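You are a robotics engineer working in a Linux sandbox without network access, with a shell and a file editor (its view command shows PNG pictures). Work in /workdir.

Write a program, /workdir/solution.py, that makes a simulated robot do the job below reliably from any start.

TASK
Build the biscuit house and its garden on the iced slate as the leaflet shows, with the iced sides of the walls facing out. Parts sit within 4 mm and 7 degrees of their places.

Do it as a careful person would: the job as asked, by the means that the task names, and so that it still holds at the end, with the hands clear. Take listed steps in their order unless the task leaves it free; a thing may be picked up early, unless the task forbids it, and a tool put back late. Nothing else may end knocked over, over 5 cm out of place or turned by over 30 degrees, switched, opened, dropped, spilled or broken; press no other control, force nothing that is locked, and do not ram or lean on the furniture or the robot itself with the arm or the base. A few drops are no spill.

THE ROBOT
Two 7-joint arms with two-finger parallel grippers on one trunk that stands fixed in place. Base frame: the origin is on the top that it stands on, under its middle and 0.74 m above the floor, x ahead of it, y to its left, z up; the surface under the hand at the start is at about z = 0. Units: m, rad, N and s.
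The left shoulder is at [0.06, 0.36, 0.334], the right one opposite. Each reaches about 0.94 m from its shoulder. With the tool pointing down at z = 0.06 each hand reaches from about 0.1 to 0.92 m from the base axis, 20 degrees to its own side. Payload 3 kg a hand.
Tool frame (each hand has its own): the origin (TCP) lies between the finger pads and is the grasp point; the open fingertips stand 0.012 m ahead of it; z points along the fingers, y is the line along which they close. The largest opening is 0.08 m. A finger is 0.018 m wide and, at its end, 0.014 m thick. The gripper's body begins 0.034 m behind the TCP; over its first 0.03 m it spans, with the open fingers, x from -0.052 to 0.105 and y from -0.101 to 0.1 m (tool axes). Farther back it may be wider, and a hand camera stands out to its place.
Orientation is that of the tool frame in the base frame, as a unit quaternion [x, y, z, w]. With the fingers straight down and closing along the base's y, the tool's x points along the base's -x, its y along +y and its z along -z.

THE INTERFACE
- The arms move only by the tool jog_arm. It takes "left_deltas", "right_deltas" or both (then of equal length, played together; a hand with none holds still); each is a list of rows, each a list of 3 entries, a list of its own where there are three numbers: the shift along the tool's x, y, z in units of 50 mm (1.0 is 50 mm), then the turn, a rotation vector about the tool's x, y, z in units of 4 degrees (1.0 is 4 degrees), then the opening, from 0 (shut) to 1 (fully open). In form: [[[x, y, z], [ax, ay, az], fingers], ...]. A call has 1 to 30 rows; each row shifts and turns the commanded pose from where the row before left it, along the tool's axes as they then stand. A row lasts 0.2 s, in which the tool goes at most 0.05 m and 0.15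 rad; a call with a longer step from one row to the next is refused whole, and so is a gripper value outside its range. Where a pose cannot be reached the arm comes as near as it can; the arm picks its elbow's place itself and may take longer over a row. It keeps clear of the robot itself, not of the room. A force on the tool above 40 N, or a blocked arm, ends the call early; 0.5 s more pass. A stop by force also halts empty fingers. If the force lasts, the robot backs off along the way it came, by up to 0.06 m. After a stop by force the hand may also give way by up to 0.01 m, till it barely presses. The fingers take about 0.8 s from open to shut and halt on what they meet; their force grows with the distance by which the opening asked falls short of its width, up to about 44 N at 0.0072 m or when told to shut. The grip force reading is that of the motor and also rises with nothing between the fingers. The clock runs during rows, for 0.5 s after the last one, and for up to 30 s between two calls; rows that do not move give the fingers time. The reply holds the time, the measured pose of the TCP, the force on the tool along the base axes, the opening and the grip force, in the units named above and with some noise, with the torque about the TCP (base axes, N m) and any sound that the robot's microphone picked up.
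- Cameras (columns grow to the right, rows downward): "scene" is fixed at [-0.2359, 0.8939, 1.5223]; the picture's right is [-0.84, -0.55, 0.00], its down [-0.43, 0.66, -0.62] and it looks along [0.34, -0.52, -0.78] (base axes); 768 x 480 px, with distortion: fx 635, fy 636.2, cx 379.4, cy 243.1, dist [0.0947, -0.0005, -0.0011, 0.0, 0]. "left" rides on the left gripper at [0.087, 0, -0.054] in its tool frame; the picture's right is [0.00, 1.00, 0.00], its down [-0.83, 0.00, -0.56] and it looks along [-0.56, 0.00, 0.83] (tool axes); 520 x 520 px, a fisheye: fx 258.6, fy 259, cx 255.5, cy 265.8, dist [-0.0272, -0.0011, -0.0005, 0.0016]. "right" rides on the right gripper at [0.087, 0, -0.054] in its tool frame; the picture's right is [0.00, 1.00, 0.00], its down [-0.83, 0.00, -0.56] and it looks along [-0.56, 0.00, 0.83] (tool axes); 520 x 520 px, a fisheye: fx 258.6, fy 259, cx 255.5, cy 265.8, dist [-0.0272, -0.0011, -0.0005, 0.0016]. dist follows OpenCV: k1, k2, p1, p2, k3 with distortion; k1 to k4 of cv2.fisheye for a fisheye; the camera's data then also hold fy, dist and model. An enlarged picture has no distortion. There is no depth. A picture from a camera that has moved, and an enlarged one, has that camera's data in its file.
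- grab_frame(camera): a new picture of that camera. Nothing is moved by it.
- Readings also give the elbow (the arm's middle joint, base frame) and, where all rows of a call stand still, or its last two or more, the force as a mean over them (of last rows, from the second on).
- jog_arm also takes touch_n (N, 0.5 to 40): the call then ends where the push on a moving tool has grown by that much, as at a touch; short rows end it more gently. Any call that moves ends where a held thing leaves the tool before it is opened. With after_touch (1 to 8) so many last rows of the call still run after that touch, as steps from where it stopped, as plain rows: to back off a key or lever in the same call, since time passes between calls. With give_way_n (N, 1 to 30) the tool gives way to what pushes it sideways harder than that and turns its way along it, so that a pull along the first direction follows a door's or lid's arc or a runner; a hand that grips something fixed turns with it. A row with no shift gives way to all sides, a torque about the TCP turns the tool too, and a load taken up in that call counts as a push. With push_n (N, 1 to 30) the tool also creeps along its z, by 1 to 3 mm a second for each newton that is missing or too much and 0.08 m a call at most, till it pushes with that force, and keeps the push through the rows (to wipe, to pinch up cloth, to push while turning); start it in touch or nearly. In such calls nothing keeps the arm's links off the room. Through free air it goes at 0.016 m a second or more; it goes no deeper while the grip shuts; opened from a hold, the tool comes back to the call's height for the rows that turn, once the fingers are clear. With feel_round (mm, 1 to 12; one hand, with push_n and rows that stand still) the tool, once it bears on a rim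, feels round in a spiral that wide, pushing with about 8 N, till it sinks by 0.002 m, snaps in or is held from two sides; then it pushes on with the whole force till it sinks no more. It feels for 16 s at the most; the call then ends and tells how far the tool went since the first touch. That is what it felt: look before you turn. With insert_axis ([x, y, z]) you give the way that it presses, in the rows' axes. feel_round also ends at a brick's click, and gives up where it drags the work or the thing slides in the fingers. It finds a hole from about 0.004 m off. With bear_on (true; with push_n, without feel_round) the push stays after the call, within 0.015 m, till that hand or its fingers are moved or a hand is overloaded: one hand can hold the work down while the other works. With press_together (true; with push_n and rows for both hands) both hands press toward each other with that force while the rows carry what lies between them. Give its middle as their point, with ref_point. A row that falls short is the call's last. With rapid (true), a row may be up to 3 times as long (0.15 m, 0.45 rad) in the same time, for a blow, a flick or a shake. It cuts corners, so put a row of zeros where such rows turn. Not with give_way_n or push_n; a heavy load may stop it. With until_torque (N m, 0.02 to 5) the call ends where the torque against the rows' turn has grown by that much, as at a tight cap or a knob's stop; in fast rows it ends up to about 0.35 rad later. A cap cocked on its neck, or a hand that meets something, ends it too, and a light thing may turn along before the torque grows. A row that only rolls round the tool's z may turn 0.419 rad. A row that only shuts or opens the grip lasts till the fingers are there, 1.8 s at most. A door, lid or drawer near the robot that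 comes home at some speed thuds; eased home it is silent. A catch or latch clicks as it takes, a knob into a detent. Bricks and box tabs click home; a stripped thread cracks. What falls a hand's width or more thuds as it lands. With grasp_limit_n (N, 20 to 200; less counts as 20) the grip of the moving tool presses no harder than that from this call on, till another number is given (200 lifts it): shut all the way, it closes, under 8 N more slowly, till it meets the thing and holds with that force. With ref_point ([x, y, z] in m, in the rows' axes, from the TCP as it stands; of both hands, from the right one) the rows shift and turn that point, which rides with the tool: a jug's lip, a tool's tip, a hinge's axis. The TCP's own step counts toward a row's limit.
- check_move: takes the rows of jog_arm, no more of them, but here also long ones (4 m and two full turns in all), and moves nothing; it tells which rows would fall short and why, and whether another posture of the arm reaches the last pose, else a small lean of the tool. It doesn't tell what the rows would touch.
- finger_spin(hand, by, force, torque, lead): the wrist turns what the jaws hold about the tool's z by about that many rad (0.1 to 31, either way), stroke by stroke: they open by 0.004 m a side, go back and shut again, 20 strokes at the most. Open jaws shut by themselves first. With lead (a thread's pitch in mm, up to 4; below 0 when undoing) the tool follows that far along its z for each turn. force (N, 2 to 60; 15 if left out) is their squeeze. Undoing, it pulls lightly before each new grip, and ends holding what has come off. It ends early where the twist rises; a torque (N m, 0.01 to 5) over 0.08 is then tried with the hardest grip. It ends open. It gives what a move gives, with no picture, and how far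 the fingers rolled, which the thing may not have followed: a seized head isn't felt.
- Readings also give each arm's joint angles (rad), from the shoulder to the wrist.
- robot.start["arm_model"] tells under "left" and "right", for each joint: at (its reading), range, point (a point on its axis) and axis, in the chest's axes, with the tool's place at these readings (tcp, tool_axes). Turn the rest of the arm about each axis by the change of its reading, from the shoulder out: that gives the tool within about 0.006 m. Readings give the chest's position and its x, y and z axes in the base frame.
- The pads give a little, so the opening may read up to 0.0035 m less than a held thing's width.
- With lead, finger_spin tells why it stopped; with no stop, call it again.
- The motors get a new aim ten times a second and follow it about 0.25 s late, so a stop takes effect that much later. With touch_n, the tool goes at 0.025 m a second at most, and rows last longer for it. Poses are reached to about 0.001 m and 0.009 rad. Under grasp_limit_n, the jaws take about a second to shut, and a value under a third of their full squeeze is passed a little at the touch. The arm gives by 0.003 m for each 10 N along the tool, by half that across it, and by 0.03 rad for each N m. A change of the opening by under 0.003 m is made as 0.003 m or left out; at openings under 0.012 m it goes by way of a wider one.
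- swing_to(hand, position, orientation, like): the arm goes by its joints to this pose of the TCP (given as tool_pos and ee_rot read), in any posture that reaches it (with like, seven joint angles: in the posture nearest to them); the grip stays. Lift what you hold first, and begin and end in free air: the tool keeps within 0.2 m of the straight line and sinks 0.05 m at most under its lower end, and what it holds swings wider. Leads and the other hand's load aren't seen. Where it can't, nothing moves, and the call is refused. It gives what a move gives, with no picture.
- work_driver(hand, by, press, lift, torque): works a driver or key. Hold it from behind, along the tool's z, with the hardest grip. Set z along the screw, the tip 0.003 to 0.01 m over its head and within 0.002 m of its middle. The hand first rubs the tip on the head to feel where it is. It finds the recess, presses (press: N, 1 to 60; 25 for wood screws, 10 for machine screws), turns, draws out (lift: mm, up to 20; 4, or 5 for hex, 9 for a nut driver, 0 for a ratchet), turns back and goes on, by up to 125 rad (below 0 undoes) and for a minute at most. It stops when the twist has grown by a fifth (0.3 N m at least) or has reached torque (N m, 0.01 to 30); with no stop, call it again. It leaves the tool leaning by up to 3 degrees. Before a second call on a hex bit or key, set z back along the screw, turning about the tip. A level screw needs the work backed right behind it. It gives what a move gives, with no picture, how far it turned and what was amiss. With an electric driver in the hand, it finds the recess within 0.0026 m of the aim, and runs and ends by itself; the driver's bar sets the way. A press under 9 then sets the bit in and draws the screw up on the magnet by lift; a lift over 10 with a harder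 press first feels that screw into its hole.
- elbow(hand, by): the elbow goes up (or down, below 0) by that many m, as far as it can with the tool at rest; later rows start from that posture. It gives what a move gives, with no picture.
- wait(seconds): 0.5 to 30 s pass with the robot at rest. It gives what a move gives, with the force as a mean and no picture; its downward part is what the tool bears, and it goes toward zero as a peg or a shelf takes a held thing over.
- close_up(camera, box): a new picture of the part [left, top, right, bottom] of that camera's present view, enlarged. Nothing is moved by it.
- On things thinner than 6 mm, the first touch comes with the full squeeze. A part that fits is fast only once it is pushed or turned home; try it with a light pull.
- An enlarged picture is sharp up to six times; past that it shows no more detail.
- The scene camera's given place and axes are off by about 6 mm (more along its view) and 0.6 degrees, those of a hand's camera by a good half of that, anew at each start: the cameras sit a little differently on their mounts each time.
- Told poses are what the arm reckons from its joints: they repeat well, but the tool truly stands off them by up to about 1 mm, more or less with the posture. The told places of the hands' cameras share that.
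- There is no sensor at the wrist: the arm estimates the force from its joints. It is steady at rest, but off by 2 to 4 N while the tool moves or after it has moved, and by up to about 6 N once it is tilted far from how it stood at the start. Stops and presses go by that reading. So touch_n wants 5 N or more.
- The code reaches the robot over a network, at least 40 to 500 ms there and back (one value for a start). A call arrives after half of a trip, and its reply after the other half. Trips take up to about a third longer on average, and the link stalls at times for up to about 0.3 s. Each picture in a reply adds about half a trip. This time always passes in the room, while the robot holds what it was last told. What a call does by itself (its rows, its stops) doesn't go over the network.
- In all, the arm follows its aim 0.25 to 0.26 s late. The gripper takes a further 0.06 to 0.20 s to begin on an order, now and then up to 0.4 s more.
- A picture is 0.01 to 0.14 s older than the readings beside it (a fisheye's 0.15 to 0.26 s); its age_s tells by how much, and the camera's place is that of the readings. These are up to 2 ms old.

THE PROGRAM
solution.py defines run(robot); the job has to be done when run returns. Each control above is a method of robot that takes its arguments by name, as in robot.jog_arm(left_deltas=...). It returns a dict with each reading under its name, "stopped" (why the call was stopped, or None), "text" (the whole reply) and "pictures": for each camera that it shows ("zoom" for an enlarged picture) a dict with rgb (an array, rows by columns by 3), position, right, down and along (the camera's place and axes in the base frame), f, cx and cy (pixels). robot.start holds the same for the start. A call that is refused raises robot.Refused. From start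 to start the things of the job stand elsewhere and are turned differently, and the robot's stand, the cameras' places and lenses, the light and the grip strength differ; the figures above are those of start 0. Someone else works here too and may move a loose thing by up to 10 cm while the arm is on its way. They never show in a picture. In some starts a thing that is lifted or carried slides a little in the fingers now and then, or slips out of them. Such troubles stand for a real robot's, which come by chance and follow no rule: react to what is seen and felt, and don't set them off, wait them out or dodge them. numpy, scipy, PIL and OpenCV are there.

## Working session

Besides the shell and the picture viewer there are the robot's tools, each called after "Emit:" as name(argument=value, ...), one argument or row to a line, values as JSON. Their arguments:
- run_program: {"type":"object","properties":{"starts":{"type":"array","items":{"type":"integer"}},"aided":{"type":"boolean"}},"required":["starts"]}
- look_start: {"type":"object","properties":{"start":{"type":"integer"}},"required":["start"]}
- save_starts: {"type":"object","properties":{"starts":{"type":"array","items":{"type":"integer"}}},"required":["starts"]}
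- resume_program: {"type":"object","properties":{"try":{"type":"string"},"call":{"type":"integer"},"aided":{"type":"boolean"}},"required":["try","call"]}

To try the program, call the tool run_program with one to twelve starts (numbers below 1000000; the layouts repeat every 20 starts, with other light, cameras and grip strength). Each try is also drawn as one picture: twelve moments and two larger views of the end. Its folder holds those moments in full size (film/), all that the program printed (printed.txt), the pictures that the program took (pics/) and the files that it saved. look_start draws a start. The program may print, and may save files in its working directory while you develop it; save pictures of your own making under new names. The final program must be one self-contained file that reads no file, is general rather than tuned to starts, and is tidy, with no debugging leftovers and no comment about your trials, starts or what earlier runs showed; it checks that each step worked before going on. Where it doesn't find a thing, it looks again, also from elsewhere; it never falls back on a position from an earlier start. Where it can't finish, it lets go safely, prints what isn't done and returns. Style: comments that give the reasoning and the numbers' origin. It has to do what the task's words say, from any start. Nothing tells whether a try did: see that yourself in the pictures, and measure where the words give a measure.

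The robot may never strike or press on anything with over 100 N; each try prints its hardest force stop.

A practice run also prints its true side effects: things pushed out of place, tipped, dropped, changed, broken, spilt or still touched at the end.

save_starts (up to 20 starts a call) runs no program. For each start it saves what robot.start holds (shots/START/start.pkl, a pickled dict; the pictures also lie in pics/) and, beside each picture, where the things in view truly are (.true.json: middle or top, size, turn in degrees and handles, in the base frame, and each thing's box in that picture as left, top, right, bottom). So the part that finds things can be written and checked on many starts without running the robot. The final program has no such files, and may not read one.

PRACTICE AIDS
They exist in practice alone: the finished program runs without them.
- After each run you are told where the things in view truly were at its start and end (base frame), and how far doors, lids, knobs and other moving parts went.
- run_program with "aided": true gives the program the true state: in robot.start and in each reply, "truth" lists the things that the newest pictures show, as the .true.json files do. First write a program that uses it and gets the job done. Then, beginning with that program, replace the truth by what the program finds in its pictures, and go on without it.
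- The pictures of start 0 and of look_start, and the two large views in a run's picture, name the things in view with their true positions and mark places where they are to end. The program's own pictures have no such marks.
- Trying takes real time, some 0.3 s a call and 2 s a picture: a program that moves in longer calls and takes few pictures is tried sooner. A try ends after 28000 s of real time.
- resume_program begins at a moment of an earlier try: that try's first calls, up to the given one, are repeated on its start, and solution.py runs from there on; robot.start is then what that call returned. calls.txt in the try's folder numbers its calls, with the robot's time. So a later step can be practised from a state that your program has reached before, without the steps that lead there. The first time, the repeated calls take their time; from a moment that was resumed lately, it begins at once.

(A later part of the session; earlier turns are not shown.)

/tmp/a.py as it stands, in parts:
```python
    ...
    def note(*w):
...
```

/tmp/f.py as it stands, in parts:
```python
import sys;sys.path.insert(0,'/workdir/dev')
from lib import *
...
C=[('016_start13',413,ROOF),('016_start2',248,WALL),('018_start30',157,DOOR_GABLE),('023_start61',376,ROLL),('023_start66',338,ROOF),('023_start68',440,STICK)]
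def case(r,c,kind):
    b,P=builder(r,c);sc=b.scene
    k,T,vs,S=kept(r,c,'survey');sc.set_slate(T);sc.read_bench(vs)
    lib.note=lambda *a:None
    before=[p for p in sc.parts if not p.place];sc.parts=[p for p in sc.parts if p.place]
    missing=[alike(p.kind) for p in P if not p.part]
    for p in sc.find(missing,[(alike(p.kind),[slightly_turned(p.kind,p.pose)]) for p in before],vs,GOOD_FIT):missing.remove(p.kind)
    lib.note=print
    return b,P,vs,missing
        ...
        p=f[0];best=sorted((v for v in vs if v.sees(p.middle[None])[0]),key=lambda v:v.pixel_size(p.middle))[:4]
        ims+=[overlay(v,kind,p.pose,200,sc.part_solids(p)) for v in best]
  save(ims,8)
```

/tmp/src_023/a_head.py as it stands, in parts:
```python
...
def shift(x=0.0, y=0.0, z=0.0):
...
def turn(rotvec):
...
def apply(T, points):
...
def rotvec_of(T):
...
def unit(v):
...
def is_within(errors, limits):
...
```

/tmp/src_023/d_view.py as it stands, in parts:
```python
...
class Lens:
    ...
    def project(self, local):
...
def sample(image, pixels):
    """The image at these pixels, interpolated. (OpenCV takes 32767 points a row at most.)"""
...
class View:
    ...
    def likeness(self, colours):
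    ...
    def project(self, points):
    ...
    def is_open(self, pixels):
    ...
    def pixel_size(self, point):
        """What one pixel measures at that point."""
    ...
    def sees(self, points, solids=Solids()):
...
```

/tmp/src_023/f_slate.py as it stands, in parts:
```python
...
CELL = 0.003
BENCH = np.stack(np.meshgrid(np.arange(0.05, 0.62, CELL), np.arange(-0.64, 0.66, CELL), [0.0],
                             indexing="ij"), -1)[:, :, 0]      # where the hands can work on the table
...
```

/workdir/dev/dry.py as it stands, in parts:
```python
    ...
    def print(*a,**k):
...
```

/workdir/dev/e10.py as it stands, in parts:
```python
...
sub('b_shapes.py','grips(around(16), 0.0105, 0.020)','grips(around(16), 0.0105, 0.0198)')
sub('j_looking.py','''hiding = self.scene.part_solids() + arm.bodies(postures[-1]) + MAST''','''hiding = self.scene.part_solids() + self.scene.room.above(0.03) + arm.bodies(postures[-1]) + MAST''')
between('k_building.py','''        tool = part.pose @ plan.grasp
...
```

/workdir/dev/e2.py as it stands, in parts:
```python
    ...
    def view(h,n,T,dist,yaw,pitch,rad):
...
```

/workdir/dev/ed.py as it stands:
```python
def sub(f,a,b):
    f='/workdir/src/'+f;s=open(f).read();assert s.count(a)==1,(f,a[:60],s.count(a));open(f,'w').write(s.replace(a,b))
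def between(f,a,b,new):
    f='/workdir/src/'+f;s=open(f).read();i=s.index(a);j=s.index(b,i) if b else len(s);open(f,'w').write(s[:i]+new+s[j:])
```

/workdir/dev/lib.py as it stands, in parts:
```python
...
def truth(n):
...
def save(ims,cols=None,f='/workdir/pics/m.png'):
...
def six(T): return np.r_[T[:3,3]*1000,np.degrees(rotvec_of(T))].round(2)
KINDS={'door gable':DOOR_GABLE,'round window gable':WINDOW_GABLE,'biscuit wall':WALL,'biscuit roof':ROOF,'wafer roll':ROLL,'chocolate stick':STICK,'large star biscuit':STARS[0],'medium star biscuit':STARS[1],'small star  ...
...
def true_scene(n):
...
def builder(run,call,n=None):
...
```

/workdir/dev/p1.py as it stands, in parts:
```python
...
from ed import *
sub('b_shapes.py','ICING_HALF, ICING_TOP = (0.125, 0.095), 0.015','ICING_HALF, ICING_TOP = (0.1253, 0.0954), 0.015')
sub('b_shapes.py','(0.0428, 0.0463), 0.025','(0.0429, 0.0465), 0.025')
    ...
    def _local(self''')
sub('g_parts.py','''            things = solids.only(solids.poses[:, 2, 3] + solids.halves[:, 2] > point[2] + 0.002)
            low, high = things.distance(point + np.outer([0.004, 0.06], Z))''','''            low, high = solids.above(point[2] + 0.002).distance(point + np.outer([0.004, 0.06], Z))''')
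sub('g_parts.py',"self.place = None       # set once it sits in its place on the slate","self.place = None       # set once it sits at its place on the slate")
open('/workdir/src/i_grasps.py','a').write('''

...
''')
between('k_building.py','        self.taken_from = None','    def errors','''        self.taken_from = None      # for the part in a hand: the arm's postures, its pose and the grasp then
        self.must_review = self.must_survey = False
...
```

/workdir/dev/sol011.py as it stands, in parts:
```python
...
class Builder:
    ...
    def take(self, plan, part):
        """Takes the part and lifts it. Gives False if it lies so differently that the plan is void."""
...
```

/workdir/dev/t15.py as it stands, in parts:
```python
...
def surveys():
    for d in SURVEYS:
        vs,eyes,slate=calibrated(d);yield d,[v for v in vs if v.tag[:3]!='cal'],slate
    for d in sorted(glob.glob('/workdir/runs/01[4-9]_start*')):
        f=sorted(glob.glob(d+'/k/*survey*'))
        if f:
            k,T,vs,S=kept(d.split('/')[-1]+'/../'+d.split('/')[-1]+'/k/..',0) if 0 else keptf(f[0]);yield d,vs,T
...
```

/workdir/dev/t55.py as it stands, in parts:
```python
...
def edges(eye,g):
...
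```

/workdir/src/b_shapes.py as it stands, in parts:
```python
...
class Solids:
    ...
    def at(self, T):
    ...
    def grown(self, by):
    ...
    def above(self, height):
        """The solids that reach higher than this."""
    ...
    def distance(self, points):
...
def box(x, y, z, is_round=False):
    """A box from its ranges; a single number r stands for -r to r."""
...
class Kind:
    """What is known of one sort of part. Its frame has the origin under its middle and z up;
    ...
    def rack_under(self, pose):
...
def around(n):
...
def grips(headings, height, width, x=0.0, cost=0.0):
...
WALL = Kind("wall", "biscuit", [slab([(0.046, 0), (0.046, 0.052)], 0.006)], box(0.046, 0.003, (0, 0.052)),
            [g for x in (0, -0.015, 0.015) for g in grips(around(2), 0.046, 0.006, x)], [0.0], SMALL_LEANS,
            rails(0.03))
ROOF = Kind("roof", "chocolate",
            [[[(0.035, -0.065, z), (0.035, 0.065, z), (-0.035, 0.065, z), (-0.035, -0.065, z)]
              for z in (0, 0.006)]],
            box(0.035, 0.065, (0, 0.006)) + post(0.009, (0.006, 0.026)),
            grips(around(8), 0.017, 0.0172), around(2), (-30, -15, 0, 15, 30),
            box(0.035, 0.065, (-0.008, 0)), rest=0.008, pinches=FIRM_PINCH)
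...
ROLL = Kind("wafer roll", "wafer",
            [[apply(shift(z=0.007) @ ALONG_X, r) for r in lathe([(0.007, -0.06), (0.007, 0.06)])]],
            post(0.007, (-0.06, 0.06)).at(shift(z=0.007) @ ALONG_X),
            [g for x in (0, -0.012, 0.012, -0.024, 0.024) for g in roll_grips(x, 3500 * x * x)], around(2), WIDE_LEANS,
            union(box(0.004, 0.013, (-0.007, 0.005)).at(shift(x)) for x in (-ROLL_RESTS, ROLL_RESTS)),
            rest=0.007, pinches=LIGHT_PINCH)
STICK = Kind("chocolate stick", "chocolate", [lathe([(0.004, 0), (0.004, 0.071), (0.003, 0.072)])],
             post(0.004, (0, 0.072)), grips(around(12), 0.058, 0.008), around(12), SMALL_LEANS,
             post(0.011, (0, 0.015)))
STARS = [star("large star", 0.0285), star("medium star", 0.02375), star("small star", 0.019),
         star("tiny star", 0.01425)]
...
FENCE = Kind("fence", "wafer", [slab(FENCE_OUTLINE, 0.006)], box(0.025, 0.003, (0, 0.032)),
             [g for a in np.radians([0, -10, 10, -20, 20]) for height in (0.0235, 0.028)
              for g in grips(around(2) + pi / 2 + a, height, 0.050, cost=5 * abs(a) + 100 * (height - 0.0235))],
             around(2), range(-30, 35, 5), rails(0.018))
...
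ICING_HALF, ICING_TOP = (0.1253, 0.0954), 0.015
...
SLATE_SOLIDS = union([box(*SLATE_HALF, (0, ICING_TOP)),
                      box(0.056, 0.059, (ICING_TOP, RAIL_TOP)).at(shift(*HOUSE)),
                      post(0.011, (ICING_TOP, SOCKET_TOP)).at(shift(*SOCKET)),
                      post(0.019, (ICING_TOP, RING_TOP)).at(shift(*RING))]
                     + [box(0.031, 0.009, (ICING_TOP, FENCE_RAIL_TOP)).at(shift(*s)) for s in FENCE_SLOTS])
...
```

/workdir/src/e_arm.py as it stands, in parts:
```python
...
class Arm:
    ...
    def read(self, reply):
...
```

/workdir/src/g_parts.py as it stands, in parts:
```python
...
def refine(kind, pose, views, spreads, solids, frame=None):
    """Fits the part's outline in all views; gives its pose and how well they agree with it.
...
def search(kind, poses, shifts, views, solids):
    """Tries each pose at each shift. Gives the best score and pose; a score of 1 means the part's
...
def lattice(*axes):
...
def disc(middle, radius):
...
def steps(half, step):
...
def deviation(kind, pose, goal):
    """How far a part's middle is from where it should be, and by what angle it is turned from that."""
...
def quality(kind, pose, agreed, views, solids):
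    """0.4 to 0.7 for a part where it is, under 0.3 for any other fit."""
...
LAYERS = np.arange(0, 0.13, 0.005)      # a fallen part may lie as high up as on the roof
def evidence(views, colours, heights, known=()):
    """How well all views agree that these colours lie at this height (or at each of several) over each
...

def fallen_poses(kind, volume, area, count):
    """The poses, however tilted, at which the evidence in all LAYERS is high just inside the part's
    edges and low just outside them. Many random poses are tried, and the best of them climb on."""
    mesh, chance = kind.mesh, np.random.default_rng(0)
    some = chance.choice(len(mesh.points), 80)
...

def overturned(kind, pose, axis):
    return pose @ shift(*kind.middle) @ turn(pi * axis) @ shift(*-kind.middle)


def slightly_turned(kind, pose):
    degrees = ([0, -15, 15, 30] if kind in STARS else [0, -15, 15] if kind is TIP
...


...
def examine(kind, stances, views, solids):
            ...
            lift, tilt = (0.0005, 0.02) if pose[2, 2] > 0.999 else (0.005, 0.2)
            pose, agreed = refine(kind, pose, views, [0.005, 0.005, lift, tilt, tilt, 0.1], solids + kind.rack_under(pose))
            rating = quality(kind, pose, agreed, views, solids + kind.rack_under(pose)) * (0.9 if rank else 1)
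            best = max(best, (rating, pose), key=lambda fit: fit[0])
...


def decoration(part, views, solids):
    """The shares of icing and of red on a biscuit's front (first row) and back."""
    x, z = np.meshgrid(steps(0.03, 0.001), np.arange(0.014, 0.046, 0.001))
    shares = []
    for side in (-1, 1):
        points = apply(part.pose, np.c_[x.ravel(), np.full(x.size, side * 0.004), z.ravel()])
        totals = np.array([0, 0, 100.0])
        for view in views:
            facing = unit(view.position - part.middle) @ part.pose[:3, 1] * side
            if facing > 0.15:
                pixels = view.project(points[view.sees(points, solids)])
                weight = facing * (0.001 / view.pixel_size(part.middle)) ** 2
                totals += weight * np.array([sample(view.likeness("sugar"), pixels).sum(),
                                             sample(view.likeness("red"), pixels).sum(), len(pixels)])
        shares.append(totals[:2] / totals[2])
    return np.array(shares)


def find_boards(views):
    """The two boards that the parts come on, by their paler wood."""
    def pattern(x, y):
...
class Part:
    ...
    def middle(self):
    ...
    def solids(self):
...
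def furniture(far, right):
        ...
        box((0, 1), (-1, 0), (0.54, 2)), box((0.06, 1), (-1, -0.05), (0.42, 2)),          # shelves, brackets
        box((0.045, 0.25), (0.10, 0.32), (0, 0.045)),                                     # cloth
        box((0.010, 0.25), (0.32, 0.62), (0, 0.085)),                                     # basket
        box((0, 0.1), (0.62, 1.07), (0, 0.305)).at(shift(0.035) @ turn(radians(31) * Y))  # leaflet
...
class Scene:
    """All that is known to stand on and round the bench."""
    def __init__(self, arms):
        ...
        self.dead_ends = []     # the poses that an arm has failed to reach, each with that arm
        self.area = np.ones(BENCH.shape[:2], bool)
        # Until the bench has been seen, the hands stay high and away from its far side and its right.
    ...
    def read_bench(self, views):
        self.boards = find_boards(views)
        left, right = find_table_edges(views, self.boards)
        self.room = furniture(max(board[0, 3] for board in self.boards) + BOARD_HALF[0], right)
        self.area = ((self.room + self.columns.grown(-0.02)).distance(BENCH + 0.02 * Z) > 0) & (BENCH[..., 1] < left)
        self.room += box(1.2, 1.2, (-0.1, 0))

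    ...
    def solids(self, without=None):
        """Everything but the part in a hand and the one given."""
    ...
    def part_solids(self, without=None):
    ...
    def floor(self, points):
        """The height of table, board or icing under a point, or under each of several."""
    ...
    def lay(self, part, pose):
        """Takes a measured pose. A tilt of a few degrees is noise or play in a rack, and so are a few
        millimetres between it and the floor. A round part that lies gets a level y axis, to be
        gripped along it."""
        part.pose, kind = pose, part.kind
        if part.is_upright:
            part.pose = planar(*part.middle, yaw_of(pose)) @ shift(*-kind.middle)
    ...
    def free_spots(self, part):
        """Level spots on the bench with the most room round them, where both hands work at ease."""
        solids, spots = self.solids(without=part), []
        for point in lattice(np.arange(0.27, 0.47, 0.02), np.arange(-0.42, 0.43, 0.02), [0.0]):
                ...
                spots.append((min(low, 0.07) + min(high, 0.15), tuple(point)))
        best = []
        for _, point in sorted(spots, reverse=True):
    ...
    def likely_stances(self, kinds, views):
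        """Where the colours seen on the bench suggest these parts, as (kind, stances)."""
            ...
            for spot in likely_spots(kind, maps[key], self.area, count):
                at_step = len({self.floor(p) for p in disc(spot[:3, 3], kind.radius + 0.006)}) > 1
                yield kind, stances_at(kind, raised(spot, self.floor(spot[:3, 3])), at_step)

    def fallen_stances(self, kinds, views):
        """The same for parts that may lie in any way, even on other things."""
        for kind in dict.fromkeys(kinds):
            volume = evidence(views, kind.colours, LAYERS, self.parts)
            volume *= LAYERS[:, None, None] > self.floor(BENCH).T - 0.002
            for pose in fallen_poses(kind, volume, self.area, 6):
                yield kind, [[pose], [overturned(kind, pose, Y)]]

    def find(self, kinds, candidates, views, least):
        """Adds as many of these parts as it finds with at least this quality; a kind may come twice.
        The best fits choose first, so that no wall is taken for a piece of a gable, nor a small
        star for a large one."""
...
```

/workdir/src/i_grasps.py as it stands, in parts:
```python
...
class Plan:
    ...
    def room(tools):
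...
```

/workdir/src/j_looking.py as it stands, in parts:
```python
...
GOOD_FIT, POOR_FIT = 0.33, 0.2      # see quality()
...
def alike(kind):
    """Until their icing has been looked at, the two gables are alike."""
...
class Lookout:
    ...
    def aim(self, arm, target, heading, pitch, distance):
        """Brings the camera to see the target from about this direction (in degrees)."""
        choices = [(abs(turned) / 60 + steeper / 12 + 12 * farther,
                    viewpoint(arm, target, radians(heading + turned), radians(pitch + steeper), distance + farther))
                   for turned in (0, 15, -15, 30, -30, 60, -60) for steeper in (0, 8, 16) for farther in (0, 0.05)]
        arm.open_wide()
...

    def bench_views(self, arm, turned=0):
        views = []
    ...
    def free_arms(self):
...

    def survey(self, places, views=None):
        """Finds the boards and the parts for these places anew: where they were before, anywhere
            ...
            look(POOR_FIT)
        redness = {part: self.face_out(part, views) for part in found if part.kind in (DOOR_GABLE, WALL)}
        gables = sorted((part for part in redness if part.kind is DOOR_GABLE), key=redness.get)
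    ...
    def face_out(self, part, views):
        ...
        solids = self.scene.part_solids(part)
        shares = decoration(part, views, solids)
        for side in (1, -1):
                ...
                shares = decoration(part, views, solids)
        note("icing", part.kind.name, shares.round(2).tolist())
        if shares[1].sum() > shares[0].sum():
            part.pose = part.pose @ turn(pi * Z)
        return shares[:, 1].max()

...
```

View /workdir/pics/m.png

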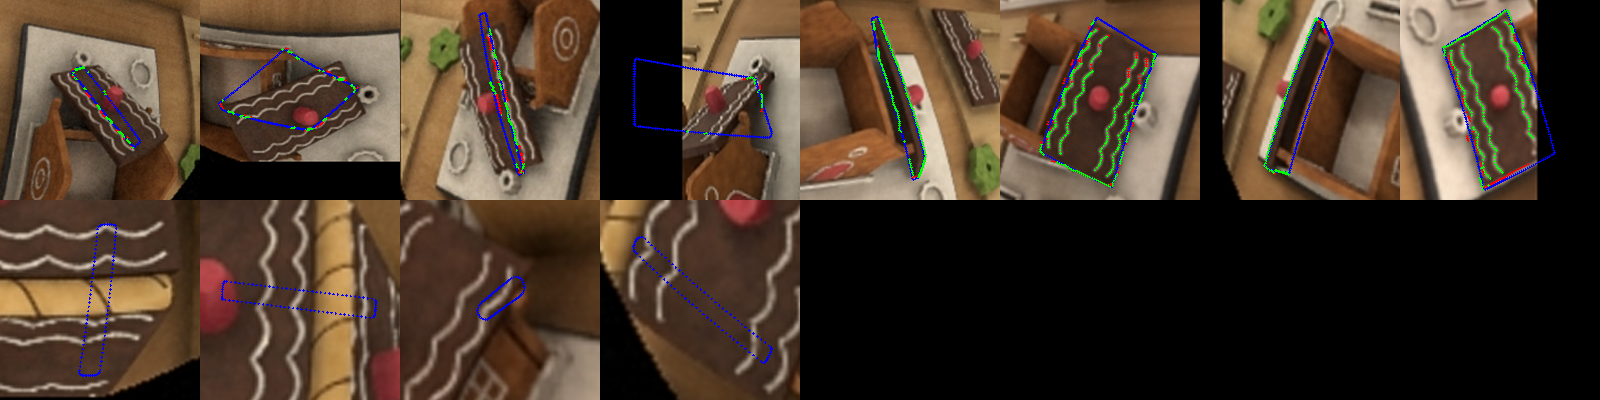

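```bash
cd /workdir && export OMP_NUM_THREADS=1 && python - <<'E'
import sys,re;sys.path.insert(0,'/workdir/dev')
from ed import *
G='g_parts.py'
between(G,'def fallen_poses(','def overturned(','''def fallen_poses(kind, volume, area, heights, count):
    """The poses, however tilted, at which the evidence in all LAYERS is high inside the part and low just
    outside its edges. Many random poses are set down on the `heights` of the bench, and the best climb on."""
    mesh, chance, trials = kind.mesh, np.random.default_rng(0), 12000
    some = chance.choice(len(mesh.points), 80)
    points, outward = mesh.points[some] - kind.middle, unit(mesh.normals_a + mesh.normals_b)[some]
    probes = np.r_[(points - 0.003 * outward) * np.resize([1, 0.6], (80, 1)), points + 0.006 * outward, points]
    cell, volume = np.array([CELL, CELL, LAYERS[1]]), np.dstack(volume).copy()
    inner = np.pad((volume * area[..., None])[1:-1, 1:-1, :-1], [(1, 1), (1, 1), (0, 1)])

    def rest_and_score(turns, middles):
        x, y, z = ((probes @ np.swapaxes(turns, 1, 2) + middles[:, None] - BENCH[0, 0]) / cell).T
        spots = np.ravel_multi_index(np.int32([x + 0.5, y + 0.5]), area.shape, "clip")
        lift = (heights.take(spots[160:]) / cell[2] - z[160:]).max(0)
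        middles[:, 2] += lift * cell[2]
        cells = spots * len(LAYERS) + np.int32(z + lift + 0.5).clip(0, len(LAYERS) - 1)
        return inner.take(cells[:80]).mean(0) - volume.take(cells[80:160]).mean(0)

    odds = np.float64(inner.ravel()) ** 3 + 1e-12
    middles = BENCH[0, 0] + cell * np.c_[np.unravel_index(chance.choice(odds.size, trials, p=odds / odds.sum()),
                                                         volume.shape)]
    turns = Rotation.from_quat(chance.normal(size=(trials, 4))).as_matrix()
    scores = rest_and_score(turns, middles)
    for width, kept in zip(np.geomspace(1, 0.08, 14), np.int32(np.geomspace(600, 60, 14))):
        best = np.argsort(-scores)[:kept].repeat(trials // kept)
        turns = Rotation.from_rotvec(0.3 * width * chance.normal(size=(len(best), 3))).as_matrix() @ turns[best]
        middles = middles[best] + 0.008 * width * chance.normal(size=(len(best), 3))
        scores = rest_and_score(turns, middles)
        best = scores.reshape(kept, -1).argmax(1) + np.arange(kept) * (trials // kept)
        turns, middles, scores = turns[best], middles[best], scores[best]
    poses = []
    for i in np.argsort(-scores):
        pose = shift(*middles[i]) @ turn(rotvec_of(turns[i])) @ shift(*-kind.middle)
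        if len(poses) < count and not any(is_within(deviation(kind, pose, other), (0.01, 0.3)) for other in poses):
            note("fallen", kind.name, scores[i].round(2), middles[i].round(3), pose[:3, 2].round(2))
            poses.append(pose)
    return poses


''')
between(G,'    def fallen_stances(','    def find(self','''    def fallen_stances(self, kinds, views):
        """The same for parts that may lie in any way, even on other things."""
        heights = self.floor(BENCH).T.copy()
        skin = (self.racks + SLATE_SOLIDS.at(self.slate) + self.part_solids()).grown(-0.001).skin(0.002)
        np.maximum.at(heights.ravel(), np.ravel_multi_index(np.int32((skin - BENCH[0, 0]) / CELL + 0.5).T[:2],
                                                           heights.shape, "clip"), skin[:, 2])
        for kind in dict.fromkeys(kinds):
            for pose in fallen_poses(kind, evidence(views, kind.colours, LAYERS, self.parts), self.area, heights, 6):
                yield kind, [[pose], [overturned(kind, pose, Y)]]

''')
s=open('/tmp/f.py').read()
s=s.replace("    lib.note=lambda *a:None\n","    f=[x for x in sorted(glob.glob('/workdir/runs/%s/k/*_remeasure*'%r)) if int(x.split('/')[-1][:4])<c]\n    if f:vs=vs+kept(r,int(f[-1].split('/')[-1][:4]),'remeasure')[2]\n    lib.note=lambda *a:None\n")
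open('/tmp/f.py','w').write(s)
E
python /tmp/f.py 0 1 2 3 4 5 2>&1 | cut -c1-90 | awk '/^0/{n=0;m=0} /^fallen/{if(n++<3)print;next} /^fit/{if(m++<3)print;next} {print}'
```

```text
016_start13 ['roof']
fallen roof 0.46 [0.315 0.079 0.063] [0.64 0.02 0.77]
fallen roof 0.46 [0.317 0.082 0.062] [-0.53 -0.07 -0.84]
fallen roof 0.44 [0.32  0.073 0.058] [-0.46  0.01 -0.89]
fit roof 0.2 [0.3219 0.0768 0.0574] True
fit roof 0.19 [0.319  0.0768 0.0534] False
fit roof 0.19 [0.3167 0.0756 0.0544] False
9.113341569900513
016_start2 ['wall']
fallen wall 0.75 [0.43  0.209 0.022] [ 0.82 -0.55  0.18]
fallen wall 0.75 [0.429 0.209 0.023] [ 0.85 -0.5   0.18]
fallen wall 0.71 [0.43  0.209 0.023] [-0.82  0.54 -0.17]
fit wall 0.72 [0.4506 0.1944 0.0236] True
fit wall 0.72 [0.4506 0.1944 0.0236] False
fit wall 0.69 [0.4077 0.2235 0.0188] False
7.341233730316162
018_start30 ['door gable']
fallen door gable 0.78 [0.228 0.097 0.03 ] [0.4  0.91 0.03]
fallen door gable 0.77 [0.228 0.097 0.029] [ 0.39  0.92 -0.05]
fit door gable 0.7 [0.2108 0.0574 0.0292] True
fit door gable 0.68 [0.2108 0.0574 0.0292] False
6.325430870056152
023_start61 ['wafer roll']
fallen wafer roll 0.66 [0.293 0.245 0.017] [ 0.79 -0.11  0.6 ]
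fallen wafer roll 0.66 [0.292 0.244 0.017] [ 0.95 -0.15  0.28]
fallen wafer roll 0.65 [0.292 0.244 0.017] [ 0.41 -0.03  0.91]
fit wafer roll 0.5 [0.2994 0.2552 0.0095] True
fit wafer roll 0.48 [0.2997 0.2553 0.0117] False
fit wafer roll 0.48 [0.2873 0.257  0.0088] False
8.606001377105713
023_start66 ['roof', 'chocolate stick']
fallen roof 0.69 [0.358 0.018 0.045] [-0.02 -0.8   0.6 ]
fallen roof 0.69 [0.358 0.018 0.046] [ 0.02  0.81 -0.58]
fallen roof 0.62 [0.375 0.018 0.046] [-0.01 -0.8   0.6 ]
fit roof 0.38 [0.3604 0.0174 0.0434] True
fit roof 0.38 [0.3604 0.0174 0.0434] False
fit roof 0.36 [0.3604 0.0174 0.0434] False
8.88612174987793
023_start68 ['chocolate stick']
fallen chocolate stick 0.49 [0.443 0.109 0.101] [ 0.67  0.51 -0.54]
fallen chocolate stick 0.47 [0.451 0.114 0.095] [-0.66 -0.53  0.53]
fallen chocolate stick 0.43 [0.541 0.234 0.035] [-0.38 -0.11  0.92]
fit chocolate stick 0.11 [0.4261 0.0791 0.1299] True
fit chocolate stick 0.09 [0.4707 0.1396 0.0611] False
fit chocolate stick 0.09 [0.5554 0.2319 0.0001] False
8.025713920593262
```

View /workdir/pics/m.png

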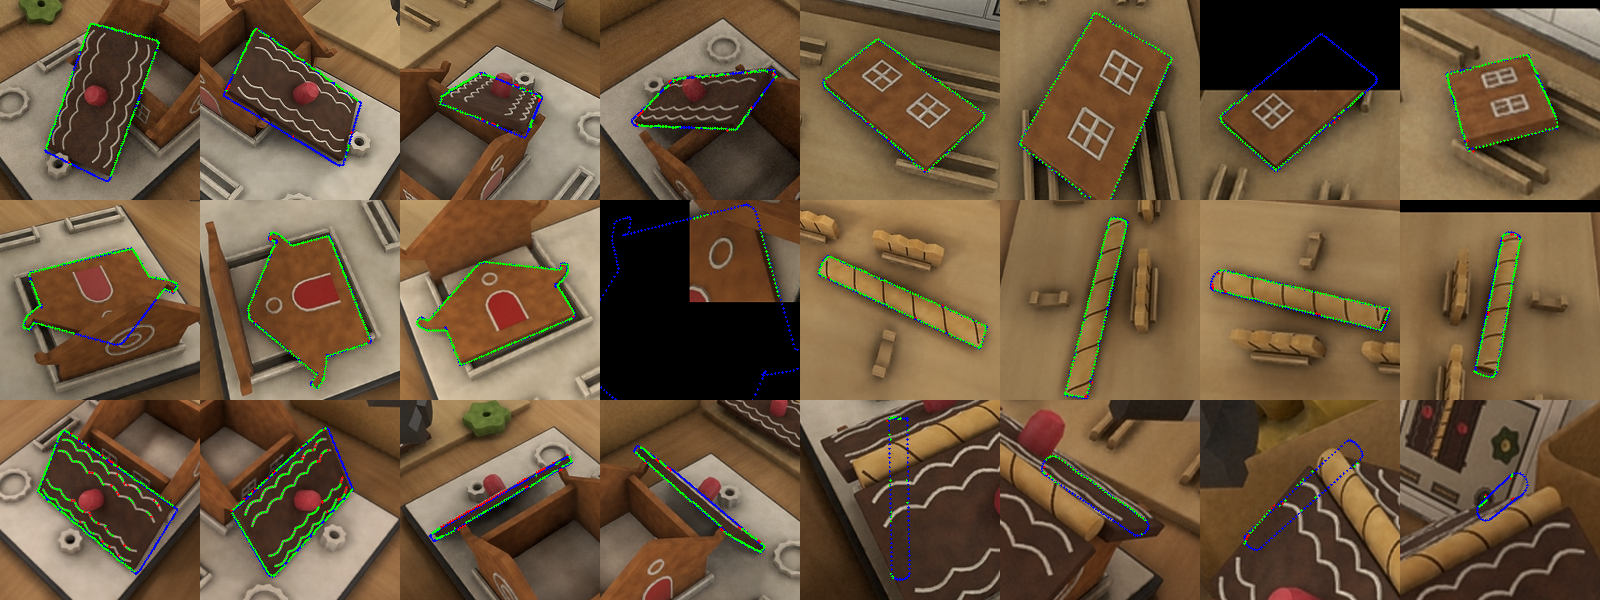

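```bash
cd /workdir && export OMP_NUM_THREADS=1 && python - <<'E'
import sys,re;sys.path.insert(0,'/workdir/dev')
from lib import *
for n in range(20):
    T={x['name']:x for x in truth(n)};sc=true_scene(n);far=max(b[0,3] for b in sc.boards)+.14;right=sc.room.poses[0,1,3]+sc.room.halves[0,1]+.009
    o=[(k[:12],np.round(np.array(v['centre'])-[far,right,0],3).tolist(),np.round(v['size'],2).tolist(),round(v.get('yaw',0))) for k,v in T.items() if k not in KINDS and 'slate' not in k]
    if n<7:print(n,round(far,3),round(right,2),o)
E
```

```text
0 0.5 -0.58 []
1 0.5 -0.58 []
2 0.5 -0.58 []
3 0.5 -0.48 []
4 0.5 -0.48 []
5 0.5 -0.58 []
6 0.5 -0.48 []
```

```bash
cd /workdir && export OMP_NUM_THREADS=1 && cat > /tmp/v.py <<'E'
import sys;sys.path.insert(0,'/workdir/dev')
from lib import *
ims=[]
for d in sorted(glob.glob('/workdir/runs/023_*')):
    r=d.split('/')[-1];c=440 if r.endswith('68') else int(sorted(glob.glob(d+'/k/*survey*'))[0].split('/')[-1][:4])
    k,T,vs,S=kept(r,c,'survey');sc=Scene([]);sc.slate=T;sc.read_bench(vs)
    G=np.stack(np.meshgrid(np.arange(.68,.46,-.0015),np.arange(.5,-.6,-.0015),[0.],indexing='ij'),-1)[:,:,0]
    tot=0;W=0
    for v in vs:
        px=v.project(G);w=v.is_open(px)*(v.lens.focal[0]/((G-v.position)**2).sum(2))**4*(unit(v.position-G)[...,2])**24
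        tot=tot+sample(np.float32(v.rgb),px)*w[...,None];W=W+w
    im=np.uint8(tot/np.maximum(W,1e-9)[...,None]).copy()
    im[np.abs(sc.room.above(.01).distance(G+.01*Z))<.001]=(0,255,0)
    cv2.putText(im,r,(5,135),0,.5,(255,255,0));ims.append(im)
save(ims,2)
E
python /tmp/v.py
```

```text
(no output)
```

View /workdir/pics/m.png

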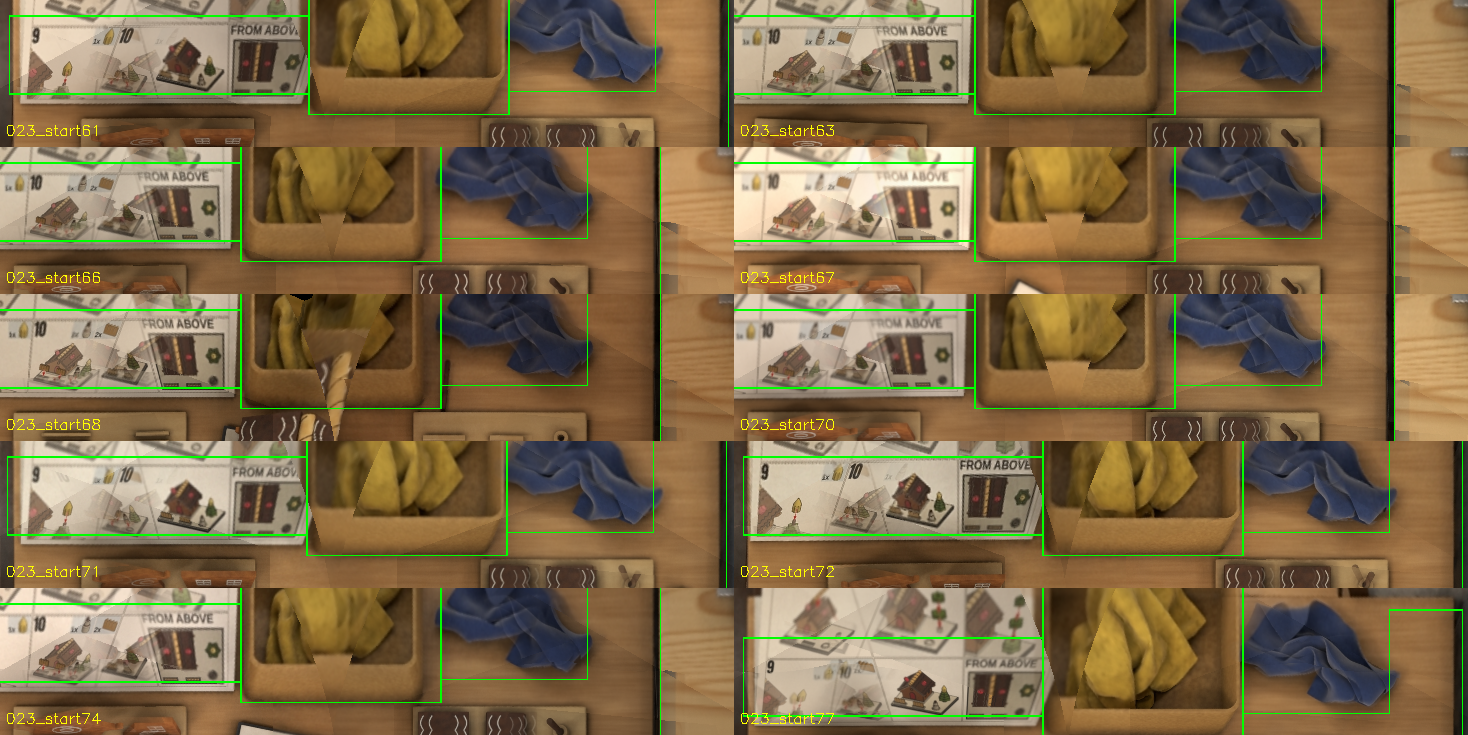

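```bash
cd /workdir && export OMP_NUM_THREADS=1 && python - <<'E'
import sys,re;sys.path.insert(0,'/workdir/dev')
from ed import *
G='g_parts.py'
sub(G,'''        box((0.045, 0.25), (0.10, 0.32), (0, 0.045)),                                     # cloth
        box((0.010, 0.25), (0.32, 0.62), (0, 0.085)), ''','''        box((0.05, 0.25), (0.09, 0.24), (0, 0.045)), box((0.09, 0.25), (0.24, 0.33), (0, 0.045)),     # cloth
        box((0.010, 0.25), (0.33, 0.62), (0, 0.085)), ''')
sub(G,'''                yield kind, [[pose], [overturned(kind, pose, Y)]]
''','''                sides = [pose, overturned(kind, pose, Y)]
                if kind is ROOF:        # only its knob tells which side is which
                    sides = [max(sides, key=lambda side: share_of("red", apply(side, [KNOB * Z]), views))]
                yield kind, [[side] for side in sides[:2 if kind is FENCE else 1]]
''')
sub(G,'def overturned(','''def share_of(colours, points, views):
    return np.mean([sample(view.likeness(colours), view.project(points)) * view.sees(points) for view in views])


def overturned(''')
sub(G,'''            pose, agreed = refine(kind, pose, views, [0.005, 0.005, lift, tilt, tilt, 0.1], solids + kind.rack_under(pose))
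            rating''','''            for _ in range(1 if kind.is_loose or tilt < 0.1 else 3):
                pose, agreed = refine(kind, pose, views, [0.005, 0.005, lift, tilt, tilt, 0.1],
                                      solids + kind.rack_under(pose))
            rating''')
sub('b_shapes.py','ROOF = Kind(','KNOB = 0.017        # the height of the middle of a roof\'s red knob\nROOF = Kind(')
sub('b_shapes.py','grips(around(8), 0.017, 0.0172)','grips(around(8), KNOB, 0.0172)')
E
python /tmp/f.py 0 4 5 2>&1 | cut -c1-90 | awk '/^0/{n=0;m=0} /^fallen/{if(n++<3)print;next} /^fit/{if(m++<3)print;next} {print}'
```

```text
016_start13 ['roof']
fallen roof 0.47 [0.316 0.079 0.063] [0.63 0.01 0.77]
fallen roof 0.46 [0.319 0.08  0.061] [-0.61 -0.08 -0.79]
fallen roof 0.43 [0.304 0.069 0.058] [-0.48 -0.34 -0.81]
fit roof 0.21 [0.3188 0.0765 0.0532] True
fit roof 0.21 [0.3188 0.0765 0.0532] False
fit roof 0.2 [0.3189 0.0766 0.0533] False
11.99993348121643
023_start66 ['roof', 'chocolate stick']
fallen roof 0.69 [0.358 0.018 0.045] [-0.   -0.81  0.59]
fallen roof 0.69 [0.358 0.018 0.046] [ 0.01  0.81 -0.59]
fallen roof 0.61 [0.374 0.018 0.046] [-0.   -0.8   0.59]
fit roof 0.38 [0.3604 0.0174 0.0434] True
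fit roof 0.38 [0.3604 0.0174 0.0434] False
fit roof 0.37 [0.3603 0.0174 0.0434] False
10.511345863342285
023_start68 ['chocolate stick']
fallen chocolate stick 0.56 [ 0.543 -0.167  0.005] [-1.    0.08 -0.02]
fallen chocolate stick 0.5 [0.451 0.115 0.095] [-0.66 -0.52  0.54]
fallen chocolate stick 0.5 [ 0.54  -0.168  0.005] [ 1.   -0.07 -0.03]
fit chocolate stick 0.32 [ 0.5794 -0.1705  0.0016] True
fit chocolate stick 0.22 [ 0.5055 -0.1639  0.004 ] False
fit chocolate stick 0.1 [0.4686 0.1318 0.0701] False
8.565924167633057
```

```bash
cd /workdir && export OMP_NUM_THREADS=1 && sed -i 's/^        ims+=\[overlay(v,kind,p.pose,200/        print([(round(agreement([match_part(kind,p.pose,v,.001,sc.part_solids(p))],p.pose),2),round(search(kind,[p.pose],np.zeros((1,3)),[v],sc.part_solids(p))[0],2)) for v in best])\n        ims+=[overlay(v,kind,p.pose,300/' /tmp/f.py; python /tmp/f.py 0 5 2>&1 | grep np.float | sed 's/np.float64//g'
```

```text
[((0.59), (0.49)), ((0.44), (0.36)), ((0.65), (0.36)), ((0.56), (0.38))]
[((0.2), (0.54)), ((0.17), (0.15)), ((0.84), (0.48)), ((0.84), (0.38))]
```

View /workdir/pics/m.png

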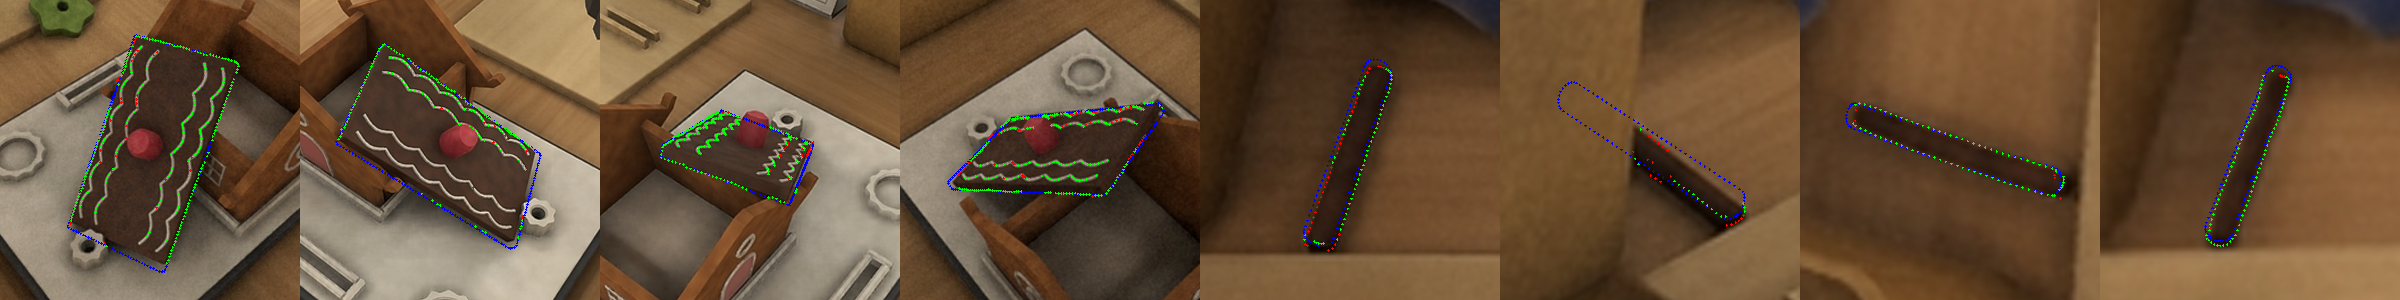

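```bash
cd /workdir && export OMP_NUM_THREADS=1 && cat > /tmp/g.py <<'E'
import sys;sys.path.insert(0,'/tmp')
from f import *
b,P,vs,missing=case(*C[0]);sc=b.scene;lib.note=lambda *a:None
S=sc.part_solids()
for k,st in list(sc.fallen_stances([ROOF],vs))[:4]:
    T=st[0][0];m=apply(T,ROOF.middle);V=sorted((v for v in vs if v.sees(m[None])[0]),key=lambda v:v.pixel_size(m))[:5]
    print(six(T),[round(v.pixel_size(m)*1000,2) for v in V])
    for wide in (0,1):
      Q=T
      if wide:
        for w in (1,.5):
          s,Q=search(ROOF,[Q@turn(r) for r in lattice(*[[-.12*w,0,.12*w]]*3)],lattice(*[steps(.008*w,.004*w)]*3),V,S)
      for i in range(2):Q,a=refine(ROOF,Q,V,[.005]*3+[.2,.2,.1],S)
      print('  ',wide,six(Q),round(a,2),round(quality(ROOF,Q,a,V,S),2))
E
python /tmp/g.py
```

```text
[314.04  78.76  60.3   36.2   27.75 102.9 ] [np.float64(0.66), np.float64(0.69), np.float64(0.77), np.float64(0.78), np.float64(1.08)]
   0 [317.76  76.06  53.83  31.78  27.07 108.21] 0.56 0.2
   1 [318.54  76.41  53.1   31.8   27.03 108.24] 0.57 0.21
[316.93  79.46  58.23 -27.45  29.72 -67.98] [np.float64(0.66), np.float64(0.7), np.float64(0.78), np.float64(0.78), np.float64(1.09)]
   0 [318.86  76.58  53.27 -24.69  28.02 -64.91] 0.57 0.21
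   1 [318.78  76.52  53.22 -24.65  28.23 -65.06] 0.57 0.21
[302.52  67.67  55.43  16.98  39.58 113.54] [np.float64(0.69), np.float64(0.7), np.float64(0.75), np.float64(0.78), np.float64(1.11)]
   0 [302.41  68.68  64.88  32.06  26.44 108.19] 0.45 0.07
   1 [318.58  76.43  53.12  31.73  27.09 108.29] 0.56 0.2
[320.23  75.81  53.92 -29.25  12.38 -62.34] [np.float64(0.67), np.float64(0.7), np.float64(0.78), np.float64(0.8), np.float64(1.11)]
   0 [318.78  76.52  53.21 -24.63  28.24 -65.08] 0.57 0.21
   1 [318.77  76.51  53.2  -24.62  28.27 -65.09] 0.57 0.21
```

```bash
cd /workdir && export OMP_NUM_THREADS=1 && python - <<'E'
import sys,re;sys.path.insert(0,'/workdir/dev')
from ed import *
G,I,J,K,B='g_parts.py','i_grasps.py','j_looking.py','k_building.py','b_shapes.py'
sub(G,'range(1 if kind.is_loose or tilt < 0.1 else 3)','range(1 if kind.is_loose or tilt < 0.1 else 2)')
sub(G,'''millimetres between it and the floor. A round part that lies gets a level y axis, to be
        gripped along it."""
        part.pose, kind = pose, part.kind
''','''millimetres between it and the floor. Of all poses that look the same, a part gets the most upright
        one; if it is round and lies, the one with a level y axis, to be gripped along that."""
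        kind = part.kind
        if kind is ROLL:
            pose = turned(kind, pose, -math.atan2(pose[2, 1], pose[2, 2]) * X)
        elif kind in STARS + [STICK] and pose[2, 2] < -0.1:
            pose = turned(kind, pose, pi * X)
        part.pose = pose
''')
between(G,'def overturned(','def slightly_turned(','''def turned(kind, pose, rotvec):
    """The part's pose after a turn about its middle, in its own axes."""
    return pose @ shift(*kind.middle) @ turn(rotvec) @ shift(*-kind.middle)


''')
sub(G,'overturned(kind, pose, Y)','turned(kind, pose, pi * Y)')
between(G,'        solids, spots = self.solids(without=part), []','        best = []','''        solids, spots = self.solids(without=part) + self.columns, []
        radius = norm((apply(part.pose, part.kind.mesh.points) - part.middle)[:, :2], axis=1).max() + 0.015
        for point in lattice(np.arange(0.21, 0.47, 0.02), np.arange(-0.52, 0.53, 0.02), [0.0]):
            floors = set(self.floor(disc(point, radius)))
            point[2] = max(floors)
            low, high = solids.above(point[2] + 0.002).distance(point + np.outer([0.004, 0.06], Z))
            if len(floors) == 1 and point[2] < ICING_TOP and low > radius and point[1] + 2 * radius < self.left_edge:
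                spots.append((min(low, 0.07) + min(high, 0.15), tuple(point)))
''')
sub(G,'        left, right = find_table_edges','        self.left_edge, right = find_table_edges')
sub(G,'''        self.area = ((self.room + self.columns.grown(-0.02)).distance(BENCH + 0.02 * Z) > 0) & (BENCH[..., 1] < left)
''','''        self.area = (self.room + self.columns.grown(-0.02)).distance(BENCH + 0.02 * Z) > 0
        self.area &= BENCH[..., 1] < self.left_edge
''')
sub(G,'self.area = np.ones(BENCH.shape[:2], bool)','self.area = self.left_edge = None       # the spots of the bench where a part may lie, and its end')
sub(G,'at_step = len({self.floor(p) for p in disc(spot[:3, 3], kind.radius + 0.006)}) > 1','at_step = len(set(self.floor(disc(spot[:3, 3], kind.radius + 0.006)))) > 1')
between(G,'def decoration(','def find_boards','''def decoration(part, views, solids):
    """The shares of icing and of red on a biscuit's front (first row) and back, and the icing's mean
    height over a wall's middle."""
    x, z = (a.ravel() for a in np.meshgrid(steps(0.033, 0.001), steps(0.018, 0.001)))
    rows = []
    for side in (-1, 1):
        points = apply(part.pose, WALL.middle + np.c_[x, np.full(x.size, side * 0.004), z])
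        totals = np.array([0, 0, 0, 100.0])
        for view in views:
            facing = unit(view.position - part.middle) @ part.pose[:3, 1] * side
            if facing > 0.15:
                seen = view.sees(points, solids)
                white, red = (sample(view.likeness(name), view.project(points)) * seen for name in ("sugar", "red"))
                weight = facing * (0.001 / view.pixel_size(part.middle)) ** 2
                totals += weight * np.array([white.sum(), red.sum(), white @ z, seen.sum()])
        rows.append(totals[:3] / [totals[3], totals[3], totals[0] + 1])
    return np.hsplit(np.array(rows), [2])


''')
between(J,'    def survey(','        redness = {','''    def survey(self, places, views):
        """Finds the boards and the parts for these places anew: where they were before, anywhere
        on the bench, fallen in any way, and at last with more pictures from other sides."""
        scene = self.scene
        scene.read_bench(views)
        before = [part for part in scene.parts if not part.place]
        scene.parts = [part for part in scene.parts if part.place]
        missing, found = [alike(place.kind) for place in places], []

        def look(least, *candidates):
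            for part in scene.find(missing, itertools.chain(*candidates), views, least):
                missing.remove(part.kind)
                found.append(part)

        look(GOOD_FIT, [(alike(part.kind), [slightly_turned(part.kind, part.pose)]) for part in before]
             or scene.likely_stances(missing, views))
        look(0.8 * GOOD_FIT, scene.likely_stances(missing, views), scene.fallen_stances(missing, views))
        if missing:
            views = views + self.all_bench_views(45)
            look(0.85 * POOR_FIT, scene.likely_stances(missing, views), scene.fallen_stances(missing, views),
                 [(alike(p.kind), [slightly_turned(p.kind, scene.slate @ p.pose)]) for p in places[:3]])
''')
sub(J,'''    def survey(''','''    def all_bench_views(self, swerve=0):
        return [view for arm in self.free_arms() for view in self.bench_views(arm, swerve)]

    def survey(''')
s=open('/workdir/src/'+J).read()
s=s.replace('def bench_views(self, arm, turned=0)','def bench_views(self, arm, swerve=0)').replace('(heading + turned)','(heading + swerve)').replace('abs(turned) / 60','abs(swerve) / 60').replace('for turned in (0,','for swerve in (0,')
s=s.replace('shares = decoration(part, views, solids)','shares, heights = decoration(part, views, solids)')
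open('/workdir/src/'+J,'w').write(s)
sub(J,'''        note("icing", part.kind.name, shares.round(2).tolist())
        if shares[1].sum() > shares[0].sum():
            part.pose = part.pose @ turn(pi * Z)
''','''        note("icing", part.kind.name, shares.round(3).tolist(), (1000 * heights.ravel()).round(1))
        # Where it lies bare side up, the icing is underneath. A wall's windows are above its middle.
        front = np.argmax(shares.sum(1) + 0.025 * part.pose[2, 1] * np.array([0.5, -0.5]))
        part.pose = part.pose @ turn(front * pi * Z)
        if part.kind is WALL and not part.is_upright and heights[front] < 0:
            part.pose = turned(WALL, part.pose, pi * Y)
''')
E
cat > /tmp/g.py <<'E'
import sys;sys.path.insert(0,'/tmp')
from f import *
for cs in C[1:3]:
    b,P,vs,missing=case(*cs);sc=b.scene;lib.note=lambda *a:None
    p=sc.find([cs[2]],sc.fallen_stances([cs[2]],vs),vs,0.05)[0];print([a.round(4).tolist() for a in decoration(p,vs,sc.part_solids(p))])
for d in sorted(glob.glob('/workdir/runs/023_*'))[:6]:
    r=d.split('/')[-1];c=int(sorted(glob.glob(d+'/k/*survey*'))[0].split('/')[-1][:4]);k,T,vs,S=kept(r,c,'survey');b,P=builder(r,c+12);sc=b.scene
    print(r,[(p.kind.name[0],np.round(a.sum(1),2).tolist(),round(1000*float(h[0,0]),1)) for p in sc.parts if p.kind.colours=='biscuit' for a,h in [decoration(p,vs,sc.part_solids(p))]])
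E
python /tmp/g.py
```

```text
[[[0.1514, 0.0003], [0.0, 0.0]], [[-0.0036], [0.0]]]
[[[0.0367, 0.1949], [0.0, 0.0]], [[0.0028], [0.0]]]
023_start61 [('d', [0.15, 0.0], 3.8), ('r', [0.06, 0.0], 7.3), ('w', [0.13, 0.0], 4.2), ('w', [0.18, 0.0], 2.2)]
023_start63 [('w', [0.21, 0.0], 3.4), ('r', [0.09, 0.0], 6.8), ('d', [0.09, 0.0], 4.1), ('w', [0.23, 0.0], 3.0)]Traceback (most recent call last):
  File "/tmp/g.py", line 7, in <module>
    r=d.split('/')[-1];c=int(sorted(glob.glob(d+'/k/*survey*'))[0].split('/')[-1][:4]);k,T,vs,S=kept(r,c,'survey');b,P=builder(r,c+12);sc=b.scene
                                                                                                                       ~~~~~~~^^^^^^^^
  File "/workdir/dev/lib.py", line 118, in builder
    d=state(run,call);b=Builder(KinRobot(num(run) if n is None else n));s=b.scene;P=[p for st in b.steps for p in st];K={p.kind.name:p.kind for p in P}
  File "/workdir/dev/lib.py", line 112, in state
    fs=sorted(glob.glob('/workdir/runs/%s*/k/*_state.pkl'%run));f=fs[-1] if call is None else [x for x in fs if int(x.split('/')[-1][:4])<=call][-1]
                                                                                              ~~~~~~~~~~~~~~~~~~~~~~~~~~~~~~~~~~~~~~~~~~~~~~~~~~^^^^
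IndexError: list index out of range
```

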